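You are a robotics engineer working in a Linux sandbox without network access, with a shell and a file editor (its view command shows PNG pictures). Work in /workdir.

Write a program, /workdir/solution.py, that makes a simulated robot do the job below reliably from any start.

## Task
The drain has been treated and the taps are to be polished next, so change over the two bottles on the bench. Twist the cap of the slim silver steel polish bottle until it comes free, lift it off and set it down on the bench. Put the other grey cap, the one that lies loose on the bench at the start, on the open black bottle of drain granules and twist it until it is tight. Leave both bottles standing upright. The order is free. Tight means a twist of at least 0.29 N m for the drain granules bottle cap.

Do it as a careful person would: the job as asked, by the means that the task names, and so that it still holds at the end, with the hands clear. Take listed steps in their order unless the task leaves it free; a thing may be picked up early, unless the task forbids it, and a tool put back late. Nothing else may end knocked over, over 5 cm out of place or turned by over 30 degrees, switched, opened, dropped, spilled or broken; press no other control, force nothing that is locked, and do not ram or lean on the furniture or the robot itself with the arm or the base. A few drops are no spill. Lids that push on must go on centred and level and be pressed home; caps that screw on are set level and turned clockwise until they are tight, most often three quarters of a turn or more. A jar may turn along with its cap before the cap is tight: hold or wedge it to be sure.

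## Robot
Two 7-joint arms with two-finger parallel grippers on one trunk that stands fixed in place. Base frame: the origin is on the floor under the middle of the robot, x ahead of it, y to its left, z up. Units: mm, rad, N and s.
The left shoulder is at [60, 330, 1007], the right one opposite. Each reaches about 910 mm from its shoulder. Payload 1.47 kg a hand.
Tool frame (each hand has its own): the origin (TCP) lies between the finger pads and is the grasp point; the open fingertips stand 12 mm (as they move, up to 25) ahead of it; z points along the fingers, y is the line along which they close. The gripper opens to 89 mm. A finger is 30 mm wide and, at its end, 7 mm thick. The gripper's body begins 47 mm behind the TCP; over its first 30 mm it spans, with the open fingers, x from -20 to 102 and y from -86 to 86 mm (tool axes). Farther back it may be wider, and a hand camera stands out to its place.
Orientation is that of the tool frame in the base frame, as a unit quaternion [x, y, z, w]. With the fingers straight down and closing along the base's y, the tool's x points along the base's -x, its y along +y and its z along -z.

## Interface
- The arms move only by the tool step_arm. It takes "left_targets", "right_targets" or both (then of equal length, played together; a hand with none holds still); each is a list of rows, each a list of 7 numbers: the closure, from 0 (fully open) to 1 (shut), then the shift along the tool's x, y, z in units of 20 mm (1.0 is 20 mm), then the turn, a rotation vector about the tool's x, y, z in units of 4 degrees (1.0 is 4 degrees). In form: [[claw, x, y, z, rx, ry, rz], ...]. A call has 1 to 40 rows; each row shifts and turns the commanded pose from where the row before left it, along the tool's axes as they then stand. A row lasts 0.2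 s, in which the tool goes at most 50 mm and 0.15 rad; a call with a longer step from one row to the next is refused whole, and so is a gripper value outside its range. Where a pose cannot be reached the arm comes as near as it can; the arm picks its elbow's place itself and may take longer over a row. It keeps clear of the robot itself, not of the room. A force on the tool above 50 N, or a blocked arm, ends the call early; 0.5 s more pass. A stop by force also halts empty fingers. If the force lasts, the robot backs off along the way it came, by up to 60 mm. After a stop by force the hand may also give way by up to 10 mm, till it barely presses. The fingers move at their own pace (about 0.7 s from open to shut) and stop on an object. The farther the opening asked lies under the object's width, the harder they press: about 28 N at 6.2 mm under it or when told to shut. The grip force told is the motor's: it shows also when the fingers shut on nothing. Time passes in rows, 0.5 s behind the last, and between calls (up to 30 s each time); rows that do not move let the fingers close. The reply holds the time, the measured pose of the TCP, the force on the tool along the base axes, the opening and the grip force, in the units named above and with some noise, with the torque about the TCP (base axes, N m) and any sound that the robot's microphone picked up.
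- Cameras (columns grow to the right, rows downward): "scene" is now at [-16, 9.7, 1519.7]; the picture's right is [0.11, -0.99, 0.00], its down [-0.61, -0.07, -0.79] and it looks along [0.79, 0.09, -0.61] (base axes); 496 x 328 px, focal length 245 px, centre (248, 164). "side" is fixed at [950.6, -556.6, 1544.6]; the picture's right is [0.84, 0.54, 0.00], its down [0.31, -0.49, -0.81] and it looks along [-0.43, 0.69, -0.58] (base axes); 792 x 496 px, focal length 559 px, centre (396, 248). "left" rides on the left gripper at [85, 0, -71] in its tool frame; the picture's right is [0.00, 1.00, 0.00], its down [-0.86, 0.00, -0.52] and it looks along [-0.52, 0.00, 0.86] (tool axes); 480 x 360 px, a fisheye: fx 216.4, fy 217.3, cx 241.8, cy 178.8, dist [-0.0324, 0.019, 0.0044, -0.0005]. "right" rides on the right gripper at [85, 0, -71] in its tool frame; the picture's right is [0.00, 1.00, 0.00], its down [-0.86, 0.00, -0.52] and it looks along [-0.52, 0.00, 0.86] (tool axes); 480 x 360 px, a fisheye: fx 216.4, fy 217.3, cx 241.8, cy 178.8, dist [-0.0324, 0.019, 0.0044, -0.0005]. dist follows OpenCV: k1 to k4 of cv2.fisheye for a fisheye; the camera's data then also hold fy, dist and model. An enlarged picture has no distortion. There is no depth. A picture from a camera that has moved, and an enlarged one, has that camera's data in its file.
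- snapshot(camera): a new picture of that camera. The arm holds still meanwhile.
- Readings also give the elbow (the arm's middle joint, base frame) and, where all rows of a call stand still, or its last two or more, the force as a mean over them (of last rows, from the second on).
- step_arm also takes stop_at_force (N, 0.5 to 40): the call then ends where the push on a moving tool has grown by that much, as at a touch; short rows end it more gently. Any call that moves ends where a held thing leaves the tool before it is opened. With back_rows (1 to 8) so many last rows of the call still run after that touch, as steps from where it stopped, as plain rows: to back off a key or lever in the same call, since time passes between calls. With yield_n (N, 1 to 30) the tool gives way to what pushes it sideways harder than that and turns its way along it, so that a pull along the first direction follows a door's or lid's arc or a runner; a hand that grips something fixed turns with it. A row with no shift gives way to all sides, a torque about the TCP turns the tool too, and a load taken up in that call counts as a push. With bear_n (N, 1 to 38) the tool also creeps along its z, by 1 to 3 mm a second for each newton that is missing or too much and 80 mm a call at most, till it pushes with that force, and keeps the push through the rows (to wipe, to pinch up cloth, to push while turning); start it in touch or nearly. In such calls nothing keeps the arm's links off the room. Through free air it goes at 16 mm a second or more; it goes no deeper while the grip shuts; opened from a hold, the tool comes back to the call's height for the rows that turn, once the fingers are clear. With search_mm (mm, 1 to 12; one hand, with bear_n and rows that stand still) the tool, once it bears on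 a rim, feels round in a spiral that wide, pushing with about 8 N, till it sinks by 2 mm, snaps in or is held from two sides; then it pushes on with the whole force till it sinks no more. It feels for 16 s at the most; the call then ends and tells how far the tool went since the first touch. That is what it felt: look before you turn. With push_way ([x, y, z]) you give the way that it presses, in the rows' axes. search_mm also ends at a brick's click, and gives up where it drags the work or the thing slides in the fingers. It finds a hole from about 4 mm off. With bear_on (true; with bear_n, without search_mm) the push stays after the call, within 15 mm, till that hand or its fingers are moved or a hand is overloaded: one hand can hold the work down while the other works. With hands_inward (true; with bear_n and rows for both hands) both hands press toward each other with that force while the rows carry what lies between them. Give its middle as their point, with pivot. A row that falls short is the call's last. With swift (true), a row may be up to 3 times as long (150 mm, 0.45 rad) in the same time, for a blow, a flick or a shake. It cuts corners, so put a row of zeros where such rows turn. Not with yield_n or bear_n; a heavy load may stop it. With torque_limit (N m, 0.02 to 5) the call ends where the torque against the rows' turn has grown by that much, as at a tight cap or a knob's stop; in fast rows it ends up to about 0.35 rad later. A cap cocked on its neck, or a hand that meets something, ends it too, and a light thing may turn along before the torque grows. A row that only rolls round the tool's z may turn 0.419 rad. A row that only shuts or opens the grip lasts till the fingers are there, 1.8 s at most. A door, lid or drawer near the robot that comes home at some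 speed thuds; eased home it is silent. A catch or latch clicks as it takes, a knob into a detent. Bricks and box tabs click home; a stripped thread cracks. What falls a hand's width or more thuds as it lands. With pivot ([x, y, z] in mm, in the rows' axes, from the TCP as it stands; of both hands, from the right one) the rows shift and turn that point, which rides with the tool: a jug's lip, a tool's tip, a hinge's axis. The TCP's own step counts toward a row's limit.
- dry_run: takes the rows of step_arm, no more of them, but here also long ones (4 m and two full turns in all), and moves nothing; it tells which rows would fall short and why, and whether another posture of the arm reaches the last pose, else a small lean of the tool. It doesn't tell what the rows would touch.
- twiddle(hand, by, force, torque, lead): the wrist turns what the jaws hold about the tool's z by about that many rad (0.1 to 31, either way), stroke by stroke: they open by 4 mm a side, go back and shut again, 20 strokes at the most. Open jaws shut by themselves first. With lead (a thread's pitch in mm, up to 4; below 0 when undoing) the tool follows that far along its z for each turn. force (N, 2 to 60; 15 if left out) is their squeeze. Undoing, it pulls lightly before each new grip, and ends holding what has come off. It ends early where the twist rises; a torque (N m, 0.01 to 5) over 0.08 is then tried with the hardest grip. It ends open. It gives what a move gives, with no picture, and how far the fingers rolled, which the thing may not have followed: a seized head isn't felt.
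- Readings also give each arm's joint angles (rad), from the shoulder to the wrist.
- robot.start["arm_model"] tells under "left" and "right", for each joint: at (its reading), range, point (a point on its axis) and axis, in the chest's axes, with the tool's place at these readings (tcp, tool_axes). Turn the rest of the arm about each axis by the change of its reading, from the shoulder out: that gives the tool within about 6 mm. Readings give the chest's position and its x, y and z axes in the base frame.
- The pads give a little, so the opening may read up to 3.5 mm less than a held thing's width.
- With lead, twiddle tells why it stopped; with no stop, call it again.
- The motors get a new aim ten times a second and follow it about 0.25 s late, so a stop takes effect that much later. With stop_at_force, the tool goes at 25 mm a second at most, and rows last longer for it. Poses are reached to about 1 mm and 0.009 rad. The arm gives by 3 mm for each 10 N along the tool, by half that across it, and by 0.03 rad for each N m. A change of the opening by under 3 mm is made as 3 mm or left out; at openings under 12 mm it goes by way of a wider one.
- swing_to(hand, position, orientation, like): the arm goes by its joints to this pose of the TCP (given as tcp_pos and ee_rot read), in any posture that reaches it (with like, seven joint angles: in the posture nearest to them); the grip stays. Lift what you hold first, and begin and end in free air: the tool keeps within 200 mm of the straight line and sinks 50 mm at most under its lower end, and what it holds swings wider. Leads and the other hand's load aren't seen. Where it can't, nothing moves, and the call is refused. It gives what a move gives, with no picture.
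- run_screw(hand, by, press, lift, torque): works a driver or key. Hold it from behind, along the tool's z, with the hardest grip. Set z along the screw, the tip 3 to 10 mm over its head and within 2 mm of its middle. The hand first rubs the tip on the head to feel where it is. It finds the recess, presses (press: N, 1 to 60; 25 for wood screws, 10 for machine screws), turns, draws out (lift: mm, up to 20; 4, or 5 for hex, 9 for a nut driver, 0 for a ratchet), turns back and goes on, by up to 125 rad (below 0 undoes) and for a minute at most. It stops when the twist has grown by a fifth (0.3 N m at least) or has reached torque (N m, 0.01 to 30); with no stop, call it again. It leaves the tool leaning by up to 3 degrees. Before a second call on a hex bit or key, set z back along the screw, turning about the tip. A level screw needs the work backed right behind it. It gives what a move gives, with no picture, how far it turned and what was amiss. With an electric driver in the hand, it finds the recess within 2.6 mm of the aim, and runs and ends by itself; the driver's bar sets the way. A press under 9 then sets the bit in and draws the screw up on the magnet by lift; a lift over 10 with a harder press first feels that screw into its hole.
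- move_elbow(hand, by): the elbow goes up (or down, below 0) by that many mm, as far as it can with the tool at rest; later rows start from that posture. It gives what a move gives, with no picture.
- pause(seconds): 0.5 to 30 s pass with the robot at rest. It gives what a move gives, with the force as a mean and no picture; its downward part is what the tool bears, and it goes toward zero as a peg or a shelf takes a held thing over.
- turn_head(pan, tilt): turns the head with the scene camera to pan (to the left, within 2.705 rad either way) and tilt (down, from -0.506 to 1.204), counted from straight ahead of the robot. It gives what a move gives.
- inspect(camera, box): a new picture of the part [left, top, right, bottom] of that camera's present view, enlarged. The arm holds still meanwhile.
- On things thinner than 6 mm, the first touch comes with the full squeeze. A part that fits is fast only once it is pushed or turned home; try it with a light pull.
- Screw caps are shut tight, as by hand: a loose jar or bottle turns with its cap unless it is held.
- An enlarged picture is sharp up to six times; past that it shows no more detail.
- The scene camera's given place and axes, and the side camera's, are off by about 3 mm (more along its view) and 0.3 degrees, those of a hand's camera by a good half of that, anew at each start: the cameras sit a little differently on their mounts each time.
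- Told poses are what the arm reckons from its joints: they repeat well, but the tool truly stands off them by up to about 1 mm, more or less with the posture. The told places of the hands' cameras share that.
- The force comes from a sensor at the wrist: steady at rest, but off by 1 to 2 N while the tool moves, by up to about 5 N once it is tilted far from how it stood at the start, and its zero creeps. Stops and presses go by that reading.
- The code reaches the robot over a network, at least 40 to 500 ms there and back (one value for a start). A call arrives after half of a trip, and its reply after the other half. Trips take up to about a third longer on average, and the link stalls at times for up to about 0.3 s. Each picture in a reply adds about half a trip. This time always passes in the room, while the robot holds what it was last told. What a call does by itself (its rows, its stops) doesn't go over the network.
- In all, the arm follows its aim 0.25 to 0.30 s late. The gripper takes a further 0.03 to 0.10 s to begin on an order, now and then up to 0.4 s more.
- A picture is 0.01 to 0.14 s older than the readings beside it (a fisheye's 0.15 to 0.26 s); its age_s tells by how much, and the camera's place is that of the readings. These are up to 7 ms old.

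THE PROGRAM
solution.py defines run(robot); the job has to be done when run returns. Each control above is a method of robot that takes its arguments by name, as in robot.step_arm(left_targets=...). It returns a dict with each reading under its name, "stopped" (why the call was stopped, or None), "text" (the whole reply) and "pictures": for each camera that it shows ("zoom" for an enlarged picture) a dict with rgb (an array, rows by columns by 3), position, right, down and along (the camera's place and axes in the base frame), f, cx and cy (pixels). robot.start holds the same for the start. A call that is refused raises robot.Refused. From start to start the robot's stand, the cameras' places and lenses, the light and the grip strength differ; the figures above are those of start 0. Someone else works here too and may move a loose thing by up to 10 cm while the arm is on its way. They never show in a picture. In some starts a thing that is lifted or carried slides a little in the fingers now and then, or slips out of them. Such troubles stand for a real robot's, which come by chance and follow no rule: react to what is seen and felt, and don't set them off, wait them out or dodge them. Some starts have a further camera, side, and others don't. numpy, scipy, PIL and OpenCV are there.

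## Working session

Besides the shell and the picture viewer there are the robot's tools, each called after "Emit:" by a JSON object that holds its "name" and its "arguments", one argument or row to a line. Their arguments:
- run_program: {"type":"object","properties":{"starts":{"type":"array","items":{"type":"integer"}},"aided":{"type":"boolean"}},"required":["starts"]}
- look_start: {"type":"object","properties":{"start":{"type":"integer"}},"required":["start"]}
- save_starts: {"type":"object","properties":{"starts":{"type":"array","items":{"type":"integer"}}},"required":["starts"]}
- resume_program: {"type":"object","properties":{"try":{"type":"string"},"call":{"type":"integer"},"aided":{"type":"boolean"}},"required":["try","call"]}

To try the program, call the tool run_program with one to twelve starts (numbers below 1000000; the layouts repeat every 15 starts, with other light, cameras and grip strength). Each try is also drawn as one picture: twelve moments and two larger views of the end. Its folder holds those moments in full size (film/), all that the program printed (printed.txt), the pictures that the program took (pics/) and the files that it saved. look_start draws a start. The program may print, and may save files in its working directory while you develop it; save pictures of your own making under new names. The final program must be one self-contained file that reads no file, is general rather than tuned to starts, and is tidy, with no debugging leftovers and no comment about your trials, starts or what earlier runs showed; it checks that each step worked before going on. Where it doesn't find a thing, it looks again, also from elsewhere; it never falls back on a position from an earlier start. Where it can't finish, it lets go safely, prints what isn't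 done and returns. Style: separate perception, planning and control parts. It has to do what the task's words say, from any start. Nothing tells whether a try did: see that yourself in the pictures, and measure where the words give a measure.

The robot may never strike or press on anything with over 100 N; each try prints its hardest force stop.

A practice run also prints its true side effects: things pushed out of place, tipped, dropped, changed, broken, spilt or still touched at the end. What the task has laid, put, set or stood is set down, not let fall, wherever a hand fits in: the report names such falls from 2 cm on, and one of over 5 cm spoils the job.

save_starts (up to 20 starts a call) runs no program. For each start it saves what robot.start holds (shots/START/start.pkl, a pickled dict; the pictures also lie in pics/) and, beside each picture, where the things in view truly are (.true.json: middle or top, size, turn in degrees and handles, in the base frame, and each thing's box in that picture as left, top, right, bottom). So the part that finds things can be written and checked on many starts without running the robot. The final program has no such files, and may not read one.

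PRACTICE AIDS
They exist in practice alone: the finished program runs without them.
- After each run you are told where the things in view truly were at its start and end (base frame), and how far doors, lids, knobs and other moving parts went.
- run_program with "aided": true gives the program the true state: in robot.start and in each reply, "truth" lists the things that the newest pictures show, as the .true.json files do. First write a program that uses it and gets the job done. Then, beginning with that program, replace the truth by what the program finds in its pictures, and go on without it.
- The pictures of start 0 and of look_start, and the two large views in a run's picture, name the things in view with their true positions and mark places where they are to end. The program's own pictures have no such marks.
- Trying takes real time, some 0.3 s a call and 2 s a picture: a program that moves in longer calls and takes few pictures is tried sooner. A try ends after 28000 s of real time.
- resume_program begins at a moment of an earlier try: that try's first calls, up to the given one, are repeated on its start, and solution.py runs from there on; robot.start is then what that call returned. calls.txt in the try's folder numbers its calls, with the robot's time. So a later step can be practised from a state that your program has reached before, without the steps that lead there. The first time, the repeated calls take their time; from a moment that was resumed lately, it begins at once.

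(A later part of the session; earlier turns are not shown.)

```bash
cd /workdir; cat dev/parts/p2_see.py
```

```text
# =============================================================================
# Perception
# =============================================================================
# Patterns are sets of points about a thing's axis: x toward the camera, z up.

class View:
    """A picture with its camera, and the layers that the finders work on."""

    def __init__(self, picture):
        self.rgb = picture["rgb"].astype(np.float32)
        self.position = np.array(picture["position"], dtype=float)
        self.axes = np.array([picture["right"], picture["down"], picture["along"]], dtype=float)
        self.focal = np.array([picture["f"], picture.get("fy", picture["f"])])
        self.centre = np.array([picture["cx"], picture["cy"]])
        self.fisheye = picture["dist"] if picture.get("model") == "fisheye" else None
        self.size = np.array(self.rgb.shape[1::-1])
        self._edges = {}

    def project(self, points):
        local = (np.asarray(points) - self.position) @ self.axes.T
        if self.fisheye is None:
            plane = local[..., :2] / np.maximum(local[..., 2:], 1e-3)
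        else:
            off_axis = np.linalg.norm(local[..., :2], axis=-1, keepdims=True) + 1e-9
            angle = np.arctan2(off_axis, local[..., 2:])
            bent = angle * np.polyval([*self.fisheye[::-1], 1.0], angle ** 2)
            plane = local[..., :2] / off_axis * bent
        return self.centre + self.focal * plane

    def slide(self, point, z):
        """The point at height z that looks the same as the given one."""
        ray = point - self.position
        return self.position + ray * (z - self.position[2]) / ray[2]

    def on_plane(self, pixel, z):
        """The point at height z behind a pixel of an undistorted picture."""
        ray = np.append((pixel - self.centre) / self.focal, 1.0) @ self.axes
        return self.slide(self.position + ray, z)

    def hides(self, foot, radius, height, points):
        """Whether points lie in or behind an upright cylinder."""
        rays = points - self.position
        share = rays[..., :2] @ (foot - self.position)[:2] / apart(points, self.position) ** 2
        nearest = self.position + rays * np.clip(share, 0.0, 1.0)[..., None]
        return (apart(nearest, foot) < radius) & (nearest[..., 2] < foot[2] + height)

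    def place(self, pattern, anchors):
        """The pattern at each of the anchors, turned toward the camera."""
        anchors = np.asarray(anchors)
        toward = (self.position - anchors) * [1.0, 1.0, 0.0]
        toward /= np.linalg.norm(toward, axis=-1, keepdims=True)
        axes = np.stack([toward, np.cross(UP, toward), np.broadcast_to(UP, toward.shape)], axis=-2)
        return anchors[..., None, :] + pattern @ axes

    def sample(self, layer, points):
        return self._at(layer, self.project(points))

    @staticmethod
    def _at(layer, pixels):
        return map_coordinates(layer, [pixels[..., 1] - 0.5, pixels[..., 0] - 0.5], order=1)

    @cached_property
    def _colour(self):
        """Warmth, greenness and lightness, each as a log ratio to the bench's wood."""
        red, green, blue = np.moveaxis(np.log(cv2.GaussianBlur(self.rgb, (0, 0), 1.0) + 8.0), 2, 0)
        colour = np.stack([red - blue, green - (red + blue) / 2, green])
        woody = (colour[0] > 0.19) & (abs(colour[1] - 0.06) < 0.06)
        woody &= green > np.percentile(green, 90) - 0.7
        wood = np.median(colour[:, woody], axis=1) if woody.sum() > 500 else [0.35, 0.06, 5.1]
        return colour - np.reshape(wood, (3, 1, 1))

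    @property
    def light(self):
        return self._colour[2]

    @cached_property
    def wood(self):
        warmth, green, _ = self._colour
        unlike = np.hypot(np.minimum(warmth, -0.3 * warmth), 1.5 * green)
        return np.clip((0.22 - unlike) / 0.12, 0.0, 1.0)

    @cached_property
    def grey(self):
        warmth, green, light = self._colour
        unlike = np.hypot(warmth + 0.34, 2.0 * (green + 0.06))
        return np.clip((0.27 - unlike) / 0.12, 0.0, 1.0) * np.clip((light + 1.45) / 0.4, 0.0, 1.0)

    def edge_support(self, outline, anchors, blur):
        """How well edges in the picture run along an outline (an array of point pairs)."""
        if blur not in self._edges:
            image = cv2.GaussianBlur(np.sqrt(self.rgb + 4.0), (0, 0), blur)
            gx, gy = (cv2.Sobel(image, cv2.CV_32F, *order, scale=blur / 8)
                      for order in ((1, 0), (0, 1)))
            self._edges[blur] = [(a * b).sum(axis=2) for a, b in ((gx, gx), (gx, gy), (gy, gy))]
        first, second = (self.project(self.place(outline[:, k], anchors)) for k in (0, 1))
        xx, xy, yy = (self._at(layer, (first + second) / 2) for layer in self._edges[blur])
        tx, ty = np.moveaxis(second - first, -1, 0)
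        along = (xx * tx * tx + 2 * xy * tx * ty + yy * ty * ty) / (tx * tx + ty * ty + 1e-9)
        across = xx + yy - along
        return np.mean((abs(across) + 0.003) ** 0.25 - (abs(along) + 0.003) ** 0.25, axis=-1)


def ring(radius, z, span=180.0, count=12):
    """Points on a level circle, up to `span` degrees either side of the near point."""
    return radius * heading(np.linspace(-span, span, count)) + z * UP


def segments(*polylines):
    return np.concatenate([np.stack([line[:-1], line[1:]], axis=1) for line in polylines])


def grid(centre, span, step, rises=(0.0,)):
    steps = np.arange(-span, span + step / 2, step)
    return np.asarray(centre) + np.stack(np.meshgrid(steps, steps, rises), axis=-1).reshape(-1, 3)


def fit_outline(view, outline, guess, blurs, step):
    """Shift an outline in space until it lies on the picture's edges."""
    for blur in blurs:
        simplex = guess + np.vstack([np.zeros(3), step * blur * np.eye(3)])
        guess = minimize(lambda anchor: -view.edge_support(outline, anchor, blur), guess,
                         method="Nelder-Mead",
                         options={"initial_simplex": simplex, "xatol": 0.02}).x
    return guess, view.edge_support(outline, guess, blurs[-1])


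def bottle_outline(shape):
    def flanks(radius, low, high, count):
        heights = np.linspace(low, high, count)[:, None] * UP
        return heights + [0.0, radius, 0.0], heights - [0.0, radius, 0.0]

    return segments(*flanks(shape.radius, 2.0, shape.shoulder, 25), ring(shape.radius, 0.0, 70, 15),
                    *(ring(shape.radius, z, 70, 11) for z in shape.label))


def bottle_likeness(view, shape, feet):
    """How much the picture looks as if the bottle stood at each of the feet (up to 1)."""
    def mean(layer, *patterns):
        return view.sample(layer, view.place(np.vstack(patterns), feet)).mean(axis=-1)

    def band(low, high):
        return [ring(shape.radius, z, 52.0, 4) for z in np.linspace(low, high, 5)]

    low, high = shape.label
    foot = band(6.0, low - 4.0)
    white = mean(view.light, *band(high - 45.0, high - 8.0))
    blackness = [np.clip((white - mean(view.light, *part) - 0.5) / 0.6, 0.0, 1.0)
                 for part in (band(high + 8.0, shape.shoulder), foot)]
    cues = [mean(view.grey, *band(low + 8.0, high - 8.0)),
            np.clip(white + 1.3, 0.0, 1.0),
            blackness[0] if shape.dark else 1.0 - blackness[0],
            blackness[1] if shape.dark else np.clip(2.0 - 2.0 * mean(view.wood, *foot), 0.0, 1.0),
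            np.clip(mean(view.wood, ring(shape.radius + 14.0, 0.0, 100.0)) / 0.7, 0.0, 1.0),
            np.clip(view.edge_support(bottle_outline(shape), feet, 1.5) / 0.5, 0.0, 1.0)]
    return np.prod(0.1 + 0.9 * np.array(cues), axis=0)


def find_bottle(view, shape, feet):
    """The foot of a bottle that stands at about one of the given places, or None."""
    guess = feet[np.argmax(bottle_likeness(view, shape, feet))]
    depths = view.position + np.outer([0.9, 0.95, 1.0, 1.05, 1.1], guess - view.position)
    foot, _ = max((fit_outline(view, bottle_outline(shape), start, (2.0, 1.0), 1.5)
                   for start in depths), key=lambda fit: fit[1])
    likeness = bottle_likeness(view, shape, foot)
    note("bottle", shape.name[:5], foot, likeness)
    return foot if likeness > 0.68 else None


def cap_candidates(view, radius, places):
    """Those of the places where a small grey thing lies on bare wood, the likeliest first."""
    inside = view.sample(view.grey, view.place(ring(0.5 * radius, 0.0, 150.0, 6), places))
    around = view.sample(view.wood, view.place(ring(2.1 * radius, 0.0, 165.0), places))
    merit = inside.mean(axis=-1) * around.mean(axis=-1)
    found = []
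    while merit.max() > 0.35 and len(found) < 4:
        found.append(places[np.argmax(merit)])
        merit[apart(places, found[-1]) < 3.0 * radius] = 0.0
    return found


def fit_round_top(view, outline, guess, span):
    """Fit the outline of a round top within `span` of a guess. Returns its middle and support."""
    fits = []
    for rise in (-8.0, -4.0, 0.0, 4.0, 8.0):
        places = grid(view.slide(guess, guess[2] + rise), span, span / 20.0)
        start = places[np.argmax(view.edge_support(outline, places, 3.0))]
        fits.append(fit_outline(view, outline, start, (3.0, 1.5), 0.25))
    return max(fits, key=lambda fit: fit[1])


def cap_outline(radius):
    return segments(ring(radius - CAP_BEVEL, 0.0, count=73))


def recognise_cap(view, radius, bench):
    """The cap in an enlarged picture of a patch of the bench, or None."""
    return standing_cap(view, radius, bench) or lying_cap(view, radius, bench)


def standing_cap(view, radius, bench):
    """A cap that shows a level, round top: its closed end, or a light rim about a dark inside."""
    z = bench + CAP_HEIGHT
    top, support = fit_round_top(view, cap_outline(radius), view.on_plane(view.size / 2, z), 18.0)
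    note("standing", top, support)
    if support < 0.45 or abs(top[2] - z) > 0.16 * (view.position[2] - z):
        return None
    top = view.slide(top, z)
    rim, inside = (top + ring(radius - share * CAP_WALL, 0.0, count=37) for share in (0.5, 2.2))
    hollow = np.median(view.sample(view.light, rim) - view.sample(view.light, inside)) > 0.3
    if not hollow and view.sample(view.grey, inside).mean() < 0.5:
        return None
    return Cap(top - CAP_HEIGHT / 2 * UP, "inverted" if hollow else "upright")


def lying_cap(view, radius, bench):
    """A cap on its side, found by its silhouette."""
    scale = 3
    grey, wood = (cv2.resize(layer, view.size // scale, interpolation=cv2.INTER_AREA)
                  for layer in (view.grey, view.wood))

    def silhouette(centre, axis, grow):
        along = heading(axis)
        circle = ring(radius + grow, 0.0, count=33) @ np.array([UP, np.cross(along, UP), along])
        ends = centre + (CAP_HEIGHT / 2 + grow) * np.array([along, -along])
        pixels = view.project((ends[:, None] + circle).reshape(-1, 3)) / scale - 0.5
        mask = np.zeros(grey.shape, np.uint8)
        cv2.fillConvexPoly(mask, cv2.convexHull(np.int32(16 * pixels)), 1, shift=4)
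        return mask.astype(np.float32)

    def match(axis, pixel):
        centre = view.on_plane(pixel, bench + radius)
        core, body, halo = (silhouette(centre, axis, grow) for grow in (-4.0, 0.0, 3.0))
        weights = [(core, 0.1), (body - core, 0.15), (halo - body, -0.25)]
        kernel = sum(mask * weight / max(mask.sum(), 1.0) for mask, weight in weights)
        merit = 0.5 + cv2.filter2D(grey - wood, -1, kernel, borderType=cv2.BORDER_CONSTANT)
        _, best, _, peak = cv2.minMaxLoc(merit)
        pixel = pixel + scale * (peak - view.size // scale // 2)
        return best, Cap(view.on_plane(pixel, bench + radius), "side", axis)

    axes = np.arange(0.0, 180.0, 4.0)
    _, cap = max((match(axis, view.size / 2) for axis in axes[::3]), key=lambda m: m[0])
    merit, cap = max((match(axis, view.project(cap.centre)) for axis in axes), key=lambda m: m[0])
    beyond = silhouette(cap.centre, cap.axis, 7.0) - silhouette(cap.centre, cap.axis, 3.0)
    spill = (grey * beyond).sum() / max(beyond.sum(), 1.0)   # part of something larger?
    note("lying", cap, merit, spill)
    return cap if merit - 0.6 * spill > 0.72 else None


def find_top(view, shape, capped, guess):
    """The middle of a cap's top, or of a bare neck's rim, near the guess, or None."""
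    if capped:
        outline = cap_outline(shape.cap_radius)
    else:
        outline = segments(ring(shape.neck_radius, 0.0, count=49),
                           ring(COLLAR_RADIUS, -COLLAR_DEPTH, 100.0, 33),
                           ring(shape.neck_radius, -COLLAR_DEPTH, 70.0, 21))
    top, support = fit_round_top(view, outline, guess, 13.0)
    note("top", capped, top, top - guess, support)
    return top if support > 0.4 and abs(top[2] - guess[2]) < 14.0 else None


def wears_cap(view, top):
    """Whether a bottle's top is a grey cap rather than a dark mouth."""
    note("wears", np.median(view.sample(view.light, grid(top, 6.0, 2.0))))
    return np.median(view.sample(view.light, grid(top, 6.0, 2.0))) > -1.0


class Bench:
    """A map of the bench top: where it is bare, and how far it is to its edge."""
    CELL = 5.0
    CORNER = np.array([350.0, -750.0])
    CELLS = (150, 300)

    def __init__(self, view, height, feet):
        self.height = height
        plane = self.CORNER + self.CELL * np.moveaxis(np.indices(self.CELLS), 0, -1)
        points = np.dstack([plane, np.full(self.CELLS, height)])
        bare = (view.sample(view.wood, points) > 0.5) & (view.sample(view.light, points) > -0.35)
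        bare = cv2.medianBlur(bare.astype(np.uint8), 3)
        outlines, _ = cv2.findContours(bare, cv2.RETR_EXTERNAL, cv2.CHAIN_APPROX_SIMPLE)
        if not outlines:
            raise Trouble("the bench top was not found")
        whole = np.zeros_like(bare)
        cv2.fillConvexPoly(whole, cv2.convexHull(max(outlines, key=cv2.contourArea)), 1)
        for shape, foot in feet.items():
            bare[apart(points, foot) < shape.radius + 22.0] = 1
        self._free, self._inside = (self.CELL * distance_transform_edt(m) for m in (bare, whole))

    def _read(self, layer, points):
        cells = (np.reshape(points, (-1, 3))[:, :2] - self.CORNER) / self.CELL
        return map_coordinates(layer, cells.T, order=1).reshape(np.shape(points)[:-1])

    def free(self, points):
        return self._read(self._free, points)

    def inside(self, points):
        return self._read(self._inside, points)


class Eyes:
    """Takes pictures."""

    def __init__(self, link):
        self.link = link

    def wide(self, camera):
        self.link.settle()
        return View(self.link.call("snapshot", camera=camera)["pictures"][camera])

    def enlarged(self, camera, wide, point, span):
        """The part of a wide view that shows `span` mm either side of a point."""
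        half = wide.focal[0] * span / np.linalg.norm(point - wide.position)
        half = np.minimum(half, wide.size / 2)
        middle = np.clip(wide.project(point), half, wide.size - half)
        box = np.round([*(middle - half), *(middle + half)]).astype(int).tolist()
        return View(self.link.call("inspect", camera=camera, box=box)["pictures"]["zoom"])

    def close_up(self, camera, point, span):
        return self.enlarged(camera, self.wide(camera), point, span)
```

```bash
cd /workdir; cat dev/parts/p3_plan.py; cat dev/parts/p4_ctrl.py
```

```text
# =============================================================================
# Planning
# =============================================================================
# A stance is [x, y, z, azimuth, pitch]: where a hand's work point is, and which
# way its fingers point. The line along which they close always stays level, so
# a blend of two stances with the same point is a pure turn about that point.

HOLD_HEIGHT = 105.0      # where the left hand holds a bottle
HOLD_PITCH = 20.0
HOLD_OPENING = 86.0
HOLD_STANDOFF = 115.0
CAP_PITCH = 35.0
CAP_PLAY = 16.0          # how much wider than a cap the fingers open
TUMBLED_PITCH = 120.0    # pitch at which a cap has been turned over by a quarter
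ARM_SPAN = 635.0         # usable distance from shoulder to wrist
FULL_SPAN = 646.0        # the same with the elbow all but straight
SIDE_LIMIT = 520.0       # with the wrist farther out, the elbow swings wide into the room
STROKE = 56.0            # longest turn of a cap in one grip
SHORTEST_STROKE = 24.0
HOVER = 40.0             # height of the work point over a rim, before and after the work
LIFT = 25.0              # how high a cap is carried over the bench
LOAD_RADIUS = 19.0
MARGIN = 15.0            # room wanted between a hand and anything else


def stance(point, azimuth, pitch):
    return np.array([*point, azimuth, pitch], dtype=float)


def shifted(base, offset):
    return base + np.r_[offset, 0.0, 0.0]


def blend(a, b, step, turn):
    """Stances from a (left out) to b, at most `step` mm and `turn` degrees apart."""
    gap = b - a
    count = int(np.ceil(max(np.linalg.norm(gap[:3]) / step, np.hypot(*gap[3:]) / turn, 1e-6)))
    return a + gap * np.arange(1, count + 1)[:, None] / count


def orbit(start, axis, angle):
    """Stances that carry a cap along its thread by an angle, in even steps."""
    turns = np.linspace(0.0, angle, int(np.ceil(abs(angle) / 3.0)) + 1)[1:]
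    offset = (start[:3] - axis) * [1.0, 1.0, 0.0]
    points = start[:3] - offset + Rotation.from_rotvec(np.outer(turns, UP), True).apply(offset)
    return np.array([stance(point + THREAD_LEAD * turn / 360.0 * UP, start[3] + turn, start[4])
                     for point, turn in zip(points, turns)])


@dataclass
class Hand:
    """The geometry of one arm and its gripper."""
    name: str
    shoulder: np.ndarray
    camera_up: bool
    work_point: np.ndarray   # in the tool frame
    ready: np.ndarray        # the stance between steps, clear of the bench
    posture: np.ndarray      # the joint angles there
    elbow_height: float      # low and out, so that the work stays far from the joints' ends

    def pose(self, stances):
        """TCP positions and tool axes (as columns) for one or more stances."""
        stances = np.asarray(stances)
        pitch = np.radians(stances[..., 4:5])
        z = heading(stances[..., 3]) * np.cos(pitch) - UP * np.sin(pitch)
        y = heading(stances[..., 3] + (-90.0 if self.camera_up else 90.0))
        axes = np.stack([np.cross(y, z), y, z], axis=-1)
        return stances[..., :3] - axes @ self.work_point, axes

    def stance_at(self, position, axes):
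        azimuth = wrap(azimuth_of(axes[:, 1]) + (90.0 if self.camera_up else -90.0))
        pitch = np.degrees(np.arctan2(-axes[2, 2], axes[:, 2] @ heading(azimuth)))
        return stance(position + axes @ self.work_point, azimuth, pitch)

    def wrist(self, stances):
        tcp, axes = self.pose(stances)
        z = axes[..., 2]
        hub = tcp - 247.0 * z
        across = self.shoulder - hub
        across = across - z * np.sum(across * z, axis=-1, keepdims=True)
        return hub + 76.0 * across / (np.linalg.norm(across, axis=-1, keepdims=True) + 1e-6)

    def stretch(self, stances):
        return np.linalg.norm(self.wrist(stances) - self.shoulder, axis=-1)

    def reaches(self, stances, span=ARM_SPAN):
        return (self.stretch(stances) <= span) & (abs(self.wrist(stances)[..., 1]) <= SIDE_LIMIT)

    def bearing(self, point):
        return azimuth_of(point - self.shoulder)

    def balls(self, stances, opening):
        """Centres and radii of balls that enclose the gripper, wrist and forearm."""
        half = opening / 2
        one_side = np.array([[8, half + 3, 16, 8], [-8, half + 3, 16, 8], [8, half + 6, -2, 9],
                             [-8, half + 6, -2, 9], [0, half + 12, -22, 15],
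                             [0, half + 25, -48, 18], [0, 30, -74, 28], [0, 16, -112, 40]])
        local = np.vstack([one_side, one_side * [1, -1, 1, 1],
                           [[85, 0, -80, 25], [55, 0, -100, 18], [-34, 0, -102, 30],
                            [0, 0, -160, 45], [0, 0, -205, 45], [0, 0, -250, 50]]])
        tcp, axes = self.pose(stances)
        centres = tcp[..., None, :] + local[:, :3] @ np.swapaxes(axes, -1, -2)
        wrist = self.wrist(stances)[..., None, :]
        forearm = wrist + (self.shoulder - wrist) * np.array([[0.0], [0.13], [0.26]])
        return np.concatenate([centres, forearm], axis=-2), np.r_[local[:, 3], 60, 55, 55]


class Obstacles:
    """What a hand must keep clear of: the bottles and the other hand."""

    def __init__(self, feet, balls=None):
        posts = []
        for shape, foot in feet.items():
            posts.append((*foot[:2], shape.radius, foot[2] + shape.shoulder + 15.0))
            posts.append((*foot[:2], shape.cap_radius + 2.0, foot[2] + shape.top + 7.0))
        self.posts = np.array(posts).reshape(-1, 4)
        self.balls = balls

    def gap(self, centres, radii):
        """The least distance to any obstacle, for each set of balls."""
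        least = np.full(centres.shape[:-2], 200.0)
        for x, y, radius, top in self.posts:
            beside = apart(centres, [x, y, 0.0]) - radius
            above = centres[..., 2] - top
            distance = (np.hypot(np.maximum(beside, 0), np.maximum(above, 0))
                        + np.minimum(np.maximum(beside, above), 0))
            least = np.minimum(least, (distance - radii).min(axis=-1))
        if self.balls is not None:
            others, other_radii = self.balls
            # The robot itself keeps the thick parts of its arms a little farther apart.
            needed = np.add.outer(radii, other_radii) + np.minimum.outer(radii, other_radii) / 2
            distance = np.linalg.norm(centres[..., None, :] - others, axis=-1)
            least = np.minimum(least, (distance - needed).min(axis=(-1, -2)))
        return least

    def room(self, hand, stances, opening):
        """The gap for each stance; one that is out of reach counts as deeply blocked."""
        gaps = self.gap(*hand.balls(stances, opening))
        return np.where(hand.reaches(stances), gaps, -100.0)


def plan_route(hand, start, goal, opening, obstacles, floor):
    """Via points from start to goal: straight if that is clear, else back and over."""
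    def backed(base, distance, height):
        via = shifted(base, -distance * heading(base[3]))
        via[2] = max(via[2], height)
        return via

    def gaps(path):
        """The room for the hand, and for a cap in it."""
        return np.minimum(obstacles.gap(*hand.balls(path, opening)),
                          obstacles.gap(path[:, None, :3], np.array([LOAD_RADIUS])))

    def room(vias):
        path = np.vstack([blend(a, b, 10.0, 4.0) for a, b in zip([start] + vias[:-1], vias)])
        return gaps(path).min() if hand.stretch(path).max() <= span else -100.0

    def length(vias):
        return np.linalg.norm(np.diff([start] + vias, axis=0)[:, :3], axis=1).sum()

    ends = np.array([start, goal])
    span = max(ARM_SPAN, hand.stretch(ends).max()) + 5.0
    wanted = min(MARGIN + 10.0, gaps(ends).min() - 1.0)
    higher = max(start[2], goal[2])
    routes = [[goal]]
    for height in (higher, max(higher, floor + 300.0), max(higher, floor + 360.0)):
        for leave in (0.0, 50.0, 110.0):
            for arrive in (0.0, 50.0, 110.0):
                routes.append([backed(start, leave, 0.0), backed(start, leave, height),
                               backed(goal, arrive, height), backed(goal, arrive, 0.0), goal])
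    routes.sort(key=length)
    best = max(routes, key=lambda vias: min(room(vias), wanted))
    note("route", hand.name, len(best), room(best), wanted)
    if room(best) < min(0.0, wanted):
        raise Trouble(f"no clear way for the {hand.name} hand")
    return best


def hold_stance(foot, azimuth, standoff=0.0):
    return stance(foot + HOLD_HEIGHT * UP - standoff * heading(azimuth), azimuth, HOLD_PITCH)


def plan_hold(hand, foot, obstacles, wanted=-40.0):
    """The azimuth from which to take a bottle."""
    def merit(azimuth):
        path = np.array([hold_stance(foot, azimuth, s) for s in np.linspace(0, HOLD_STANDOFF, 7)])
        room = obstacles.room(hand, path, HOLD_OPENING).min()
        return min(room, 35.0) - 0.15 * abs(azimuth - wanted) if room > 4.0 else -np.inf

    best = max(np.arange(-60.0, 16.0, 4.0), key=merit)
    if not np.isfinite(merit(best)):
        raise Trouble("the bottle cannot be reached")
    return best


def plan_stroke(hand, shape, foot, obstacles):
    """The lowest and highest azimuth between which a bottle's cap can be turned."""
    azimuths = np.arange(-30.0, 77.0, 4.0)
    clear = np.ones(len(azimuths), bool)
    for rise in (CAP_TIGHT - CAP_HEIGHT / 2, HOVER):
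        point = foot + (shape.top + rise) * UP
        stances = np.array([stance(point, a, CAP_PITCH) for a in azimuths])
        clear &= obstacles.room(hand, stances, 2 * shape.cap_radius + CAP_PLAY) >= MARGIN
    natural = hand.bearing(foot)
    strokes = [(low, high) for i, low in enumerate(azimuths) for j, high in enumerate(azimuths)
               if 0 <= high - low <= STROKE and clear[i:j + 1].all()]
    return max(strokes, default=(natural, natural),
               key=lambda s: s[1] - s[0] - 0.05 * abs(sum(s) / 2 - natural))


def bottle_places(holder, shape, foot, azimuth, other_feet, bench):
    """Places to which a held bottle can be carried, the nearest first."""
    others = Obstacles(other_feet)
    yield foot
    for place in sorted(grid(foot, 200.0, 20.0), key=lambda place: apart(place, foot))[1:]:
        path = blend(hold_stance(foot, azimuth), hold_stance(place, azimuth), 10.0, 4.0)
        track = path[:, :3] - (HOLD_HEIGHT - 15.0) * UP
        if (bench.free(place) >= shape.radius + 12.0 and bench.inside(place) >= 60.0
                and bench.free(track).min() >= shape.radius
                and others.gap(track[:, None], np.array([shape.radius])).min() >= 8.0
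                and others.room(holder, path, 2 * shape.radius).min() >= 8.0):
            yield place


def plan_work_place(holder, turner, shape, foot, azimuth, other_feet, bench):
    """Where to stand a held bottle so that its cap can be turned, and the stroke there."""
    best, best_merit = None, -np.inf
    for place in bottle_places(holder, shape, foot, azimuth, other_feet, bench):
        way = apart(place, foot)
        if STROKE - 0.12 * way <= best_merit:
            break
        around = Obstacles(other_feet, holder.balls(hold_stance(place, azimuth), 2 * shape.radius))
        low, high = plan_stroke(turner, shape, place, around)
        merit = high - low - 0.12 * way - (8.0 if way > 0 else 0.0)
        if high - low >= SHORTEST_STROKE and merit > best_merit:
            best, best_merit = (place, (low, high)), merit
    if best is None:
        raise Trouble(f"no place where the cap of the {shape.name} can be turned")
    return best


def plan_lift(hand, rim, azimuth, opening, obstacles, bench):
    """Via points that raise a cap from just over the bench to over a bottle's rim.

    It rises close to the bottle and well in from the bench's edge, with the hand
    pointing along the bench, so that a cap that falls stays on it."""
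    over = stance(rim + HOVER * UP, azimuth, CAP_PITCH)

    def vias(point, rising):
        low = stance(at_height(point, bench.height + CAP_HEIGHT / 2 + LIFT), rising, CAP_PITCH)
        return [low, stance(at_height(point, over[2]), rising, CAP_PITCH), over]

    def merit(option):
        point, rising = option
        return min(bench.inside(point), 180.0) + rising - 0.5 * apart(point, rim)

    options = [(rim + distance * heading(side), rising) for distance in (70.0, 95.0, 130.0)
               for side in np.arange(-165.0, -59.0, 15.0) for rising in np.arange(10.0, 91.0, 8.0)]
    for option in sorted(options, key=merit, reverse=True):
        low, high, _ = route = vias(*option)
        path = np.vstack([low, blend(low, high, 20.0, 4.0), blend(high, over, 20.0, 4.0)])
        if bench.free(low[:3]) >= 45.0 and obstacles.room(hand, path, opening).min() >= 10.0:
            return route
    return [over]


def descent(point, azimuth, pitch=CAP_PITCH):
    """The stances of a hand that comes straight down on a point."""
    return np.array([stance(point + rise * UP, azimuth, pitch) for rise in (0.0, 30.0, 60.0)])


def skew(cap, azimuth):
    """The angle between the fingers and the axis of a cap on its side, from 0 to 90."""
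    return abs(wrap(2.0 * (azimuth - cap.axis))) / 2.0 if cap.lie == "side" else 0.0


def plan_pick(hand, cap, radius, obstacles, least_room=2.0):
    """The azimuth from which to pick up a cap, or None.

    A cap on its side is best taken along its axis, for then it can be turned over
    at once; next best is by its two ends."""
    natural = hand.bearing(cap.centre)
    azimuths = natural + np.arange(-72.0, 73.0, 6.0)
    if cap.lie == "side":
        azimuths = np.r_[azimuths, wrap(cap.axis + np.arange(0.0, 360.0, 90.0))]

    def merit(azimuth):
        path = descent(cap.centre, azimuth)
        room = obstacles.gap(*hand.balls(path, 2 * radius + CAP_PLAY)).min()
        inward = -np.sign(hand.shoulder[1]) * azimuth
        if room < least_room or not (hand.reaches(path, FULL_SPAN).all() and -75 <= inward <= 115):
            return -np.inf
        awkward = np.interp(skew(cap, azimuth), [0.0, 5.0, 85.0, 90.0], [0.0, 40.0, 40.0, 20.0])
        strain = 4.0 * max(hand.stretch(path).max() - ARM_SPAN, 0.0)
        return min(room, 25.0) - awkward - strain - 0.1 * abs(azimuth - natural)

    best = max(azimuths, key=merit)
    return best if np.isfinite(merit(best)) else None


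def plan_clearing(holder, pickers, shape, foot, azimuth, other_feet, bench, cap, radius):
    """A place for a bottle that lets one of the hands get at the cap behind it, or None."""
    def frees(feet, room):
        return any(plan_pick(hand, cap, radius, Obstacles(feet), room) is not None
                   for hand in pickers)

    if frees(other_feet, MARGIN):
        for place in bottle_places(holder, shape, foot, azimuth, other_feet, bench):
            if (place - foot) @ (foot - cap.centre) > 0 and frees({**other_feet, shape: place},
                                                                  MARGIN):
                return place
    return None


def bench_places(bench, near, z, suits):
    """Clear places for a cap that suit, the best first: close by and well in from the edge."""
    places = grid(at_height(near, z), 750.0, 15.0)
    places = places[(bench.free(places) >= 48.0) & (bench.inside(places) >= 55.0)]
    cost = apart(places, near) + 3.0 * np.maximum(125.0 - bench.inside(places), 0.0)
    return filter(suits, places[np.argsort(cost)])


def plan_set_down(hand, near, radius, obstacles, bench, suits):
    """A stance in which to set a cap down."""
    for place in bench_places(bench, near, bench.height + CAP_HEIGHT / 2, suits):
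        for azimuth in hand.bearing(place) + np.array([0.0, -15.0, 15.0, -30.0, 30.0]):
            path = descent(place, azimuth)
            if obstacles.room(hand, path, 2 * radius + CAP_PLAY).min() >= MARGIN + 10.0:
                return path[0]
    raise Trouble("no free place on the bench for the cap")


def plan_tumble(hand, near, radius, obstacles, bench, suits):
    """A place and azimuth at which the hand can pitch a cap over by a quarter turn."""
    for place in bench_places(bench, near, bench.height + radius, suits):
        azimuth = hand.bearing(place) + 84.0
        sweep = [descent(place, azimuth, p) for p in np.linspace(CAP_PITCH, TUMBLED_PITCH, 5)]
        path = np.vstack(sweep + [descent(place + 25.0 * heading(azimuth - 84.0), azimuth)])
        if obstacles.room(hand, path, 2 * radius + CAP_PLAY).min() >= MARGIN + 10.0:
            return place, azimuth
    raise Trouble("no free place on the bench to turn the cap over")


# =============================================================================
# Control
# =============================================================================

FULL_OPENING = 88.9
PAD_GIVE = 1.5


class Link:
    """The robot, with its newest readings."""

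    def __init__(self, robot):
        self.robot = robot
        self.readings = robot.start

    def call(self, control, **arguments):
        try:
            reply = getattr(self.robot, control)(**arguments)
        except self.robot.Refused as refusal:
            raise Trouble(f"{control} was refused: {refusal}") from refusal
        if "left_tcp_pos" in reply:
            self.readings = reply
        return reply

    def settle(self):
        self.call("pause", seconds=0.5)


class Arm:
    """Moves one hand from stance to stance, keeping track of the commanded pose."""

    def __init__(self, link, hand):
        self.link = link
        self.hand = hand
        self.aim = self.measured()
        self.closure = 0.0
        self.loaded = False

    def reading(self, what):
        return np.array(self.link.readings[f"{self.hand.name}_{what}"], dtype=float)

    def measured(self):
        return self.reading("tcp_pos"), Rotation.from_quat(self.reading("ee_rot")).as_matrix()

    @property
    def stance(self):
        return self.hand.stance_at(*self.aim)

    @property
    def true_stance(self):
        return self.hand.stance_at(*self.measured())

    @property
    def opening(self):
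        return float(self.reading("opening"))

    def balls(self):
        """The hand as an obstacle, with the forearm where it really is."""
        centres, radii = self.hand.balls(self.stance, self.opening)
        forearm = np.linspace(self.hand.wrist(self.stance), self.reading("elbow"), 6)
        return np.vstack([centres, forearm]), np.r_[radii, np.full(len(forearm), 55.0)]

    def take_posture(self, hand):
        """Swing to a ready stance by the joints, which undoes any drift of the elbow."""
        position, axes = hand.pose(hand.ready)
        self.link.call("swing_to", hand=hand.name, position=position.tolist(),
                       orientation=Rotation.from_matrix(axes).as_quat().tolist(),
                       like=hand.posture.tolist())
        self.hand, self.aim = hand, self.measured()
        lift = hand.elbow_height - self.reading("elbow")[2]
        if abs(lift) > 30.0 and np.abs(self.reading("joint angles") - hand.posture).max() < 0.6:
            self.link.call("move_elbow", hand=hand.name, by=float(lift))
            self.aim = self.measured()

    def _send(self, rows, **options):
        rows = [[self.closure, *map(float, row)] for row in rows]
        return self.link.call("step_arm", **{f"{self.hand.name}_targets": rows}, **options)

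    def follow(self, path, **options):
        """Go through the stances. Returns why the arm stopped early, or None."""
        for first in range(0, len(path), 40):
            positions, axes = self.hand.pose(np.asarray(path[first:first + 40]))
            positions = np.concatenate([self.aim[0][None], positions])
            axes = np.concatenate([self.aim[1][None], axes])
            back = np.swapaxes(axes[:-1], 1, 2)
            shifts = np.einsum("nij,nj->ni", back, np.diff(positions, axis=0))
            turns = Rotation.from_matrix(back @ axes[1:]).as_rotvec(degrees=True)
            reply = self._send(np.hstack([shifts / 20.0, turns / 4.0]), **options)
            self.aim = positions[-1], axes[-1]
            stopped = reply["stopped"]
            if stopped:
                self._resume(stopped, positions, axes)
            self.check_load(stopped)
            if stopped:
                return stopped
        return None

    def _resume(self, stopped, positions, axes):
        """Work out where a stop has left the commanded pose."""
        self.aim = self.measured()
        line = positions[-1] - positions[0]
        if "on the row's line" in stopped and line @ line > 1e-6:
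            share = (self.aim[0] - positions[0]) @ line / (line @ line)
            row = int(np.clip(round(share * (len(axes) - 1)), 1, len(axes) - 1))
            self.aim = positions[0] + share * line, axes[row]

    def check_load(self, stopped=None):
        if self.loaded and (self.opening < 12.0 or "left the tool" in (stopped or "")):
            self.loaded = False
            raise Slip(f"what the {self.hand.name} hand held has slipped out of it")

    def move(self, *vias, step=25.0, turn=5.0):
        """A move through free air, which has to arrive."""
        for _ in range(2):
            legs = zip([self.stance, *vias[:-1]], vias)
            stopped = self.follow(np.vstack([blend(a, b, step, turn) for a, b in legs]))
            if stopped:
                break
            error = self.true_stance - vias[-1]
            if np.linalg.norm(error[:3]) < 4.0 and np.abs(error[3:]).max() < 2.5:
                return
            self.aim, vias = self.measured(), vias[-1:]
        raise Trouble(f"the {self.hand.name} hand did not get where it was sent: {stopped}")

    def feel(self, offset, force, step=1.5):
        """Move along a line until something resists. Returns whether it did."""
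        path = blend(self.stance, shifted(self.stance, offset), step, 5.0)
        return self.follow(path, stop_at_force=force) is not None

    def search_down(self, force, width):
        """Bear down on a rim and feel round for the way in."""
        self._send(np.zeros((3, 6)), bear_n=force, search_mm=width,
                   push_way=(self.aim[1].T @ -UP).tolist())
        self.aim = self.measured()
        self.check_load()

    def open(self, width):
        self.loaded = False
        self.closure = float(np.clip(1.0 - width / FULL_OPENING, 0.0, 1.0))
        self._still(1)

    def grip(self):
        """Shut the fingers. Returns the width of what they hold."""
        self.closure = 1.0
        self._still(1)
        self.check_load()
        return self.opening

    def take(self, width, lifting=True, tolerance=4.0):
        """Grip a thing of known width."""
        if abs(self.grip() - (width - PAD_GIVE)) > tolerance:
            raise Trouble(f"the {self.hand.name} hand did not get hold of what it reached for")
        self.loaded = lifting

    def torque_about(self, axis):
        """The torque on the hand about an upright axis, in N m."""
        lever = (self.reading("tcp_pos") - axis) / 1000.0
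        return self.reading("wrist_torque")[2] + np.cross(lever, self.reading("wrist_force"))[2]

    def _still(self, rows):
        if self._send(np.zeros((rows, 6)))["stopped"]:
            self.aim = self.measured()
```

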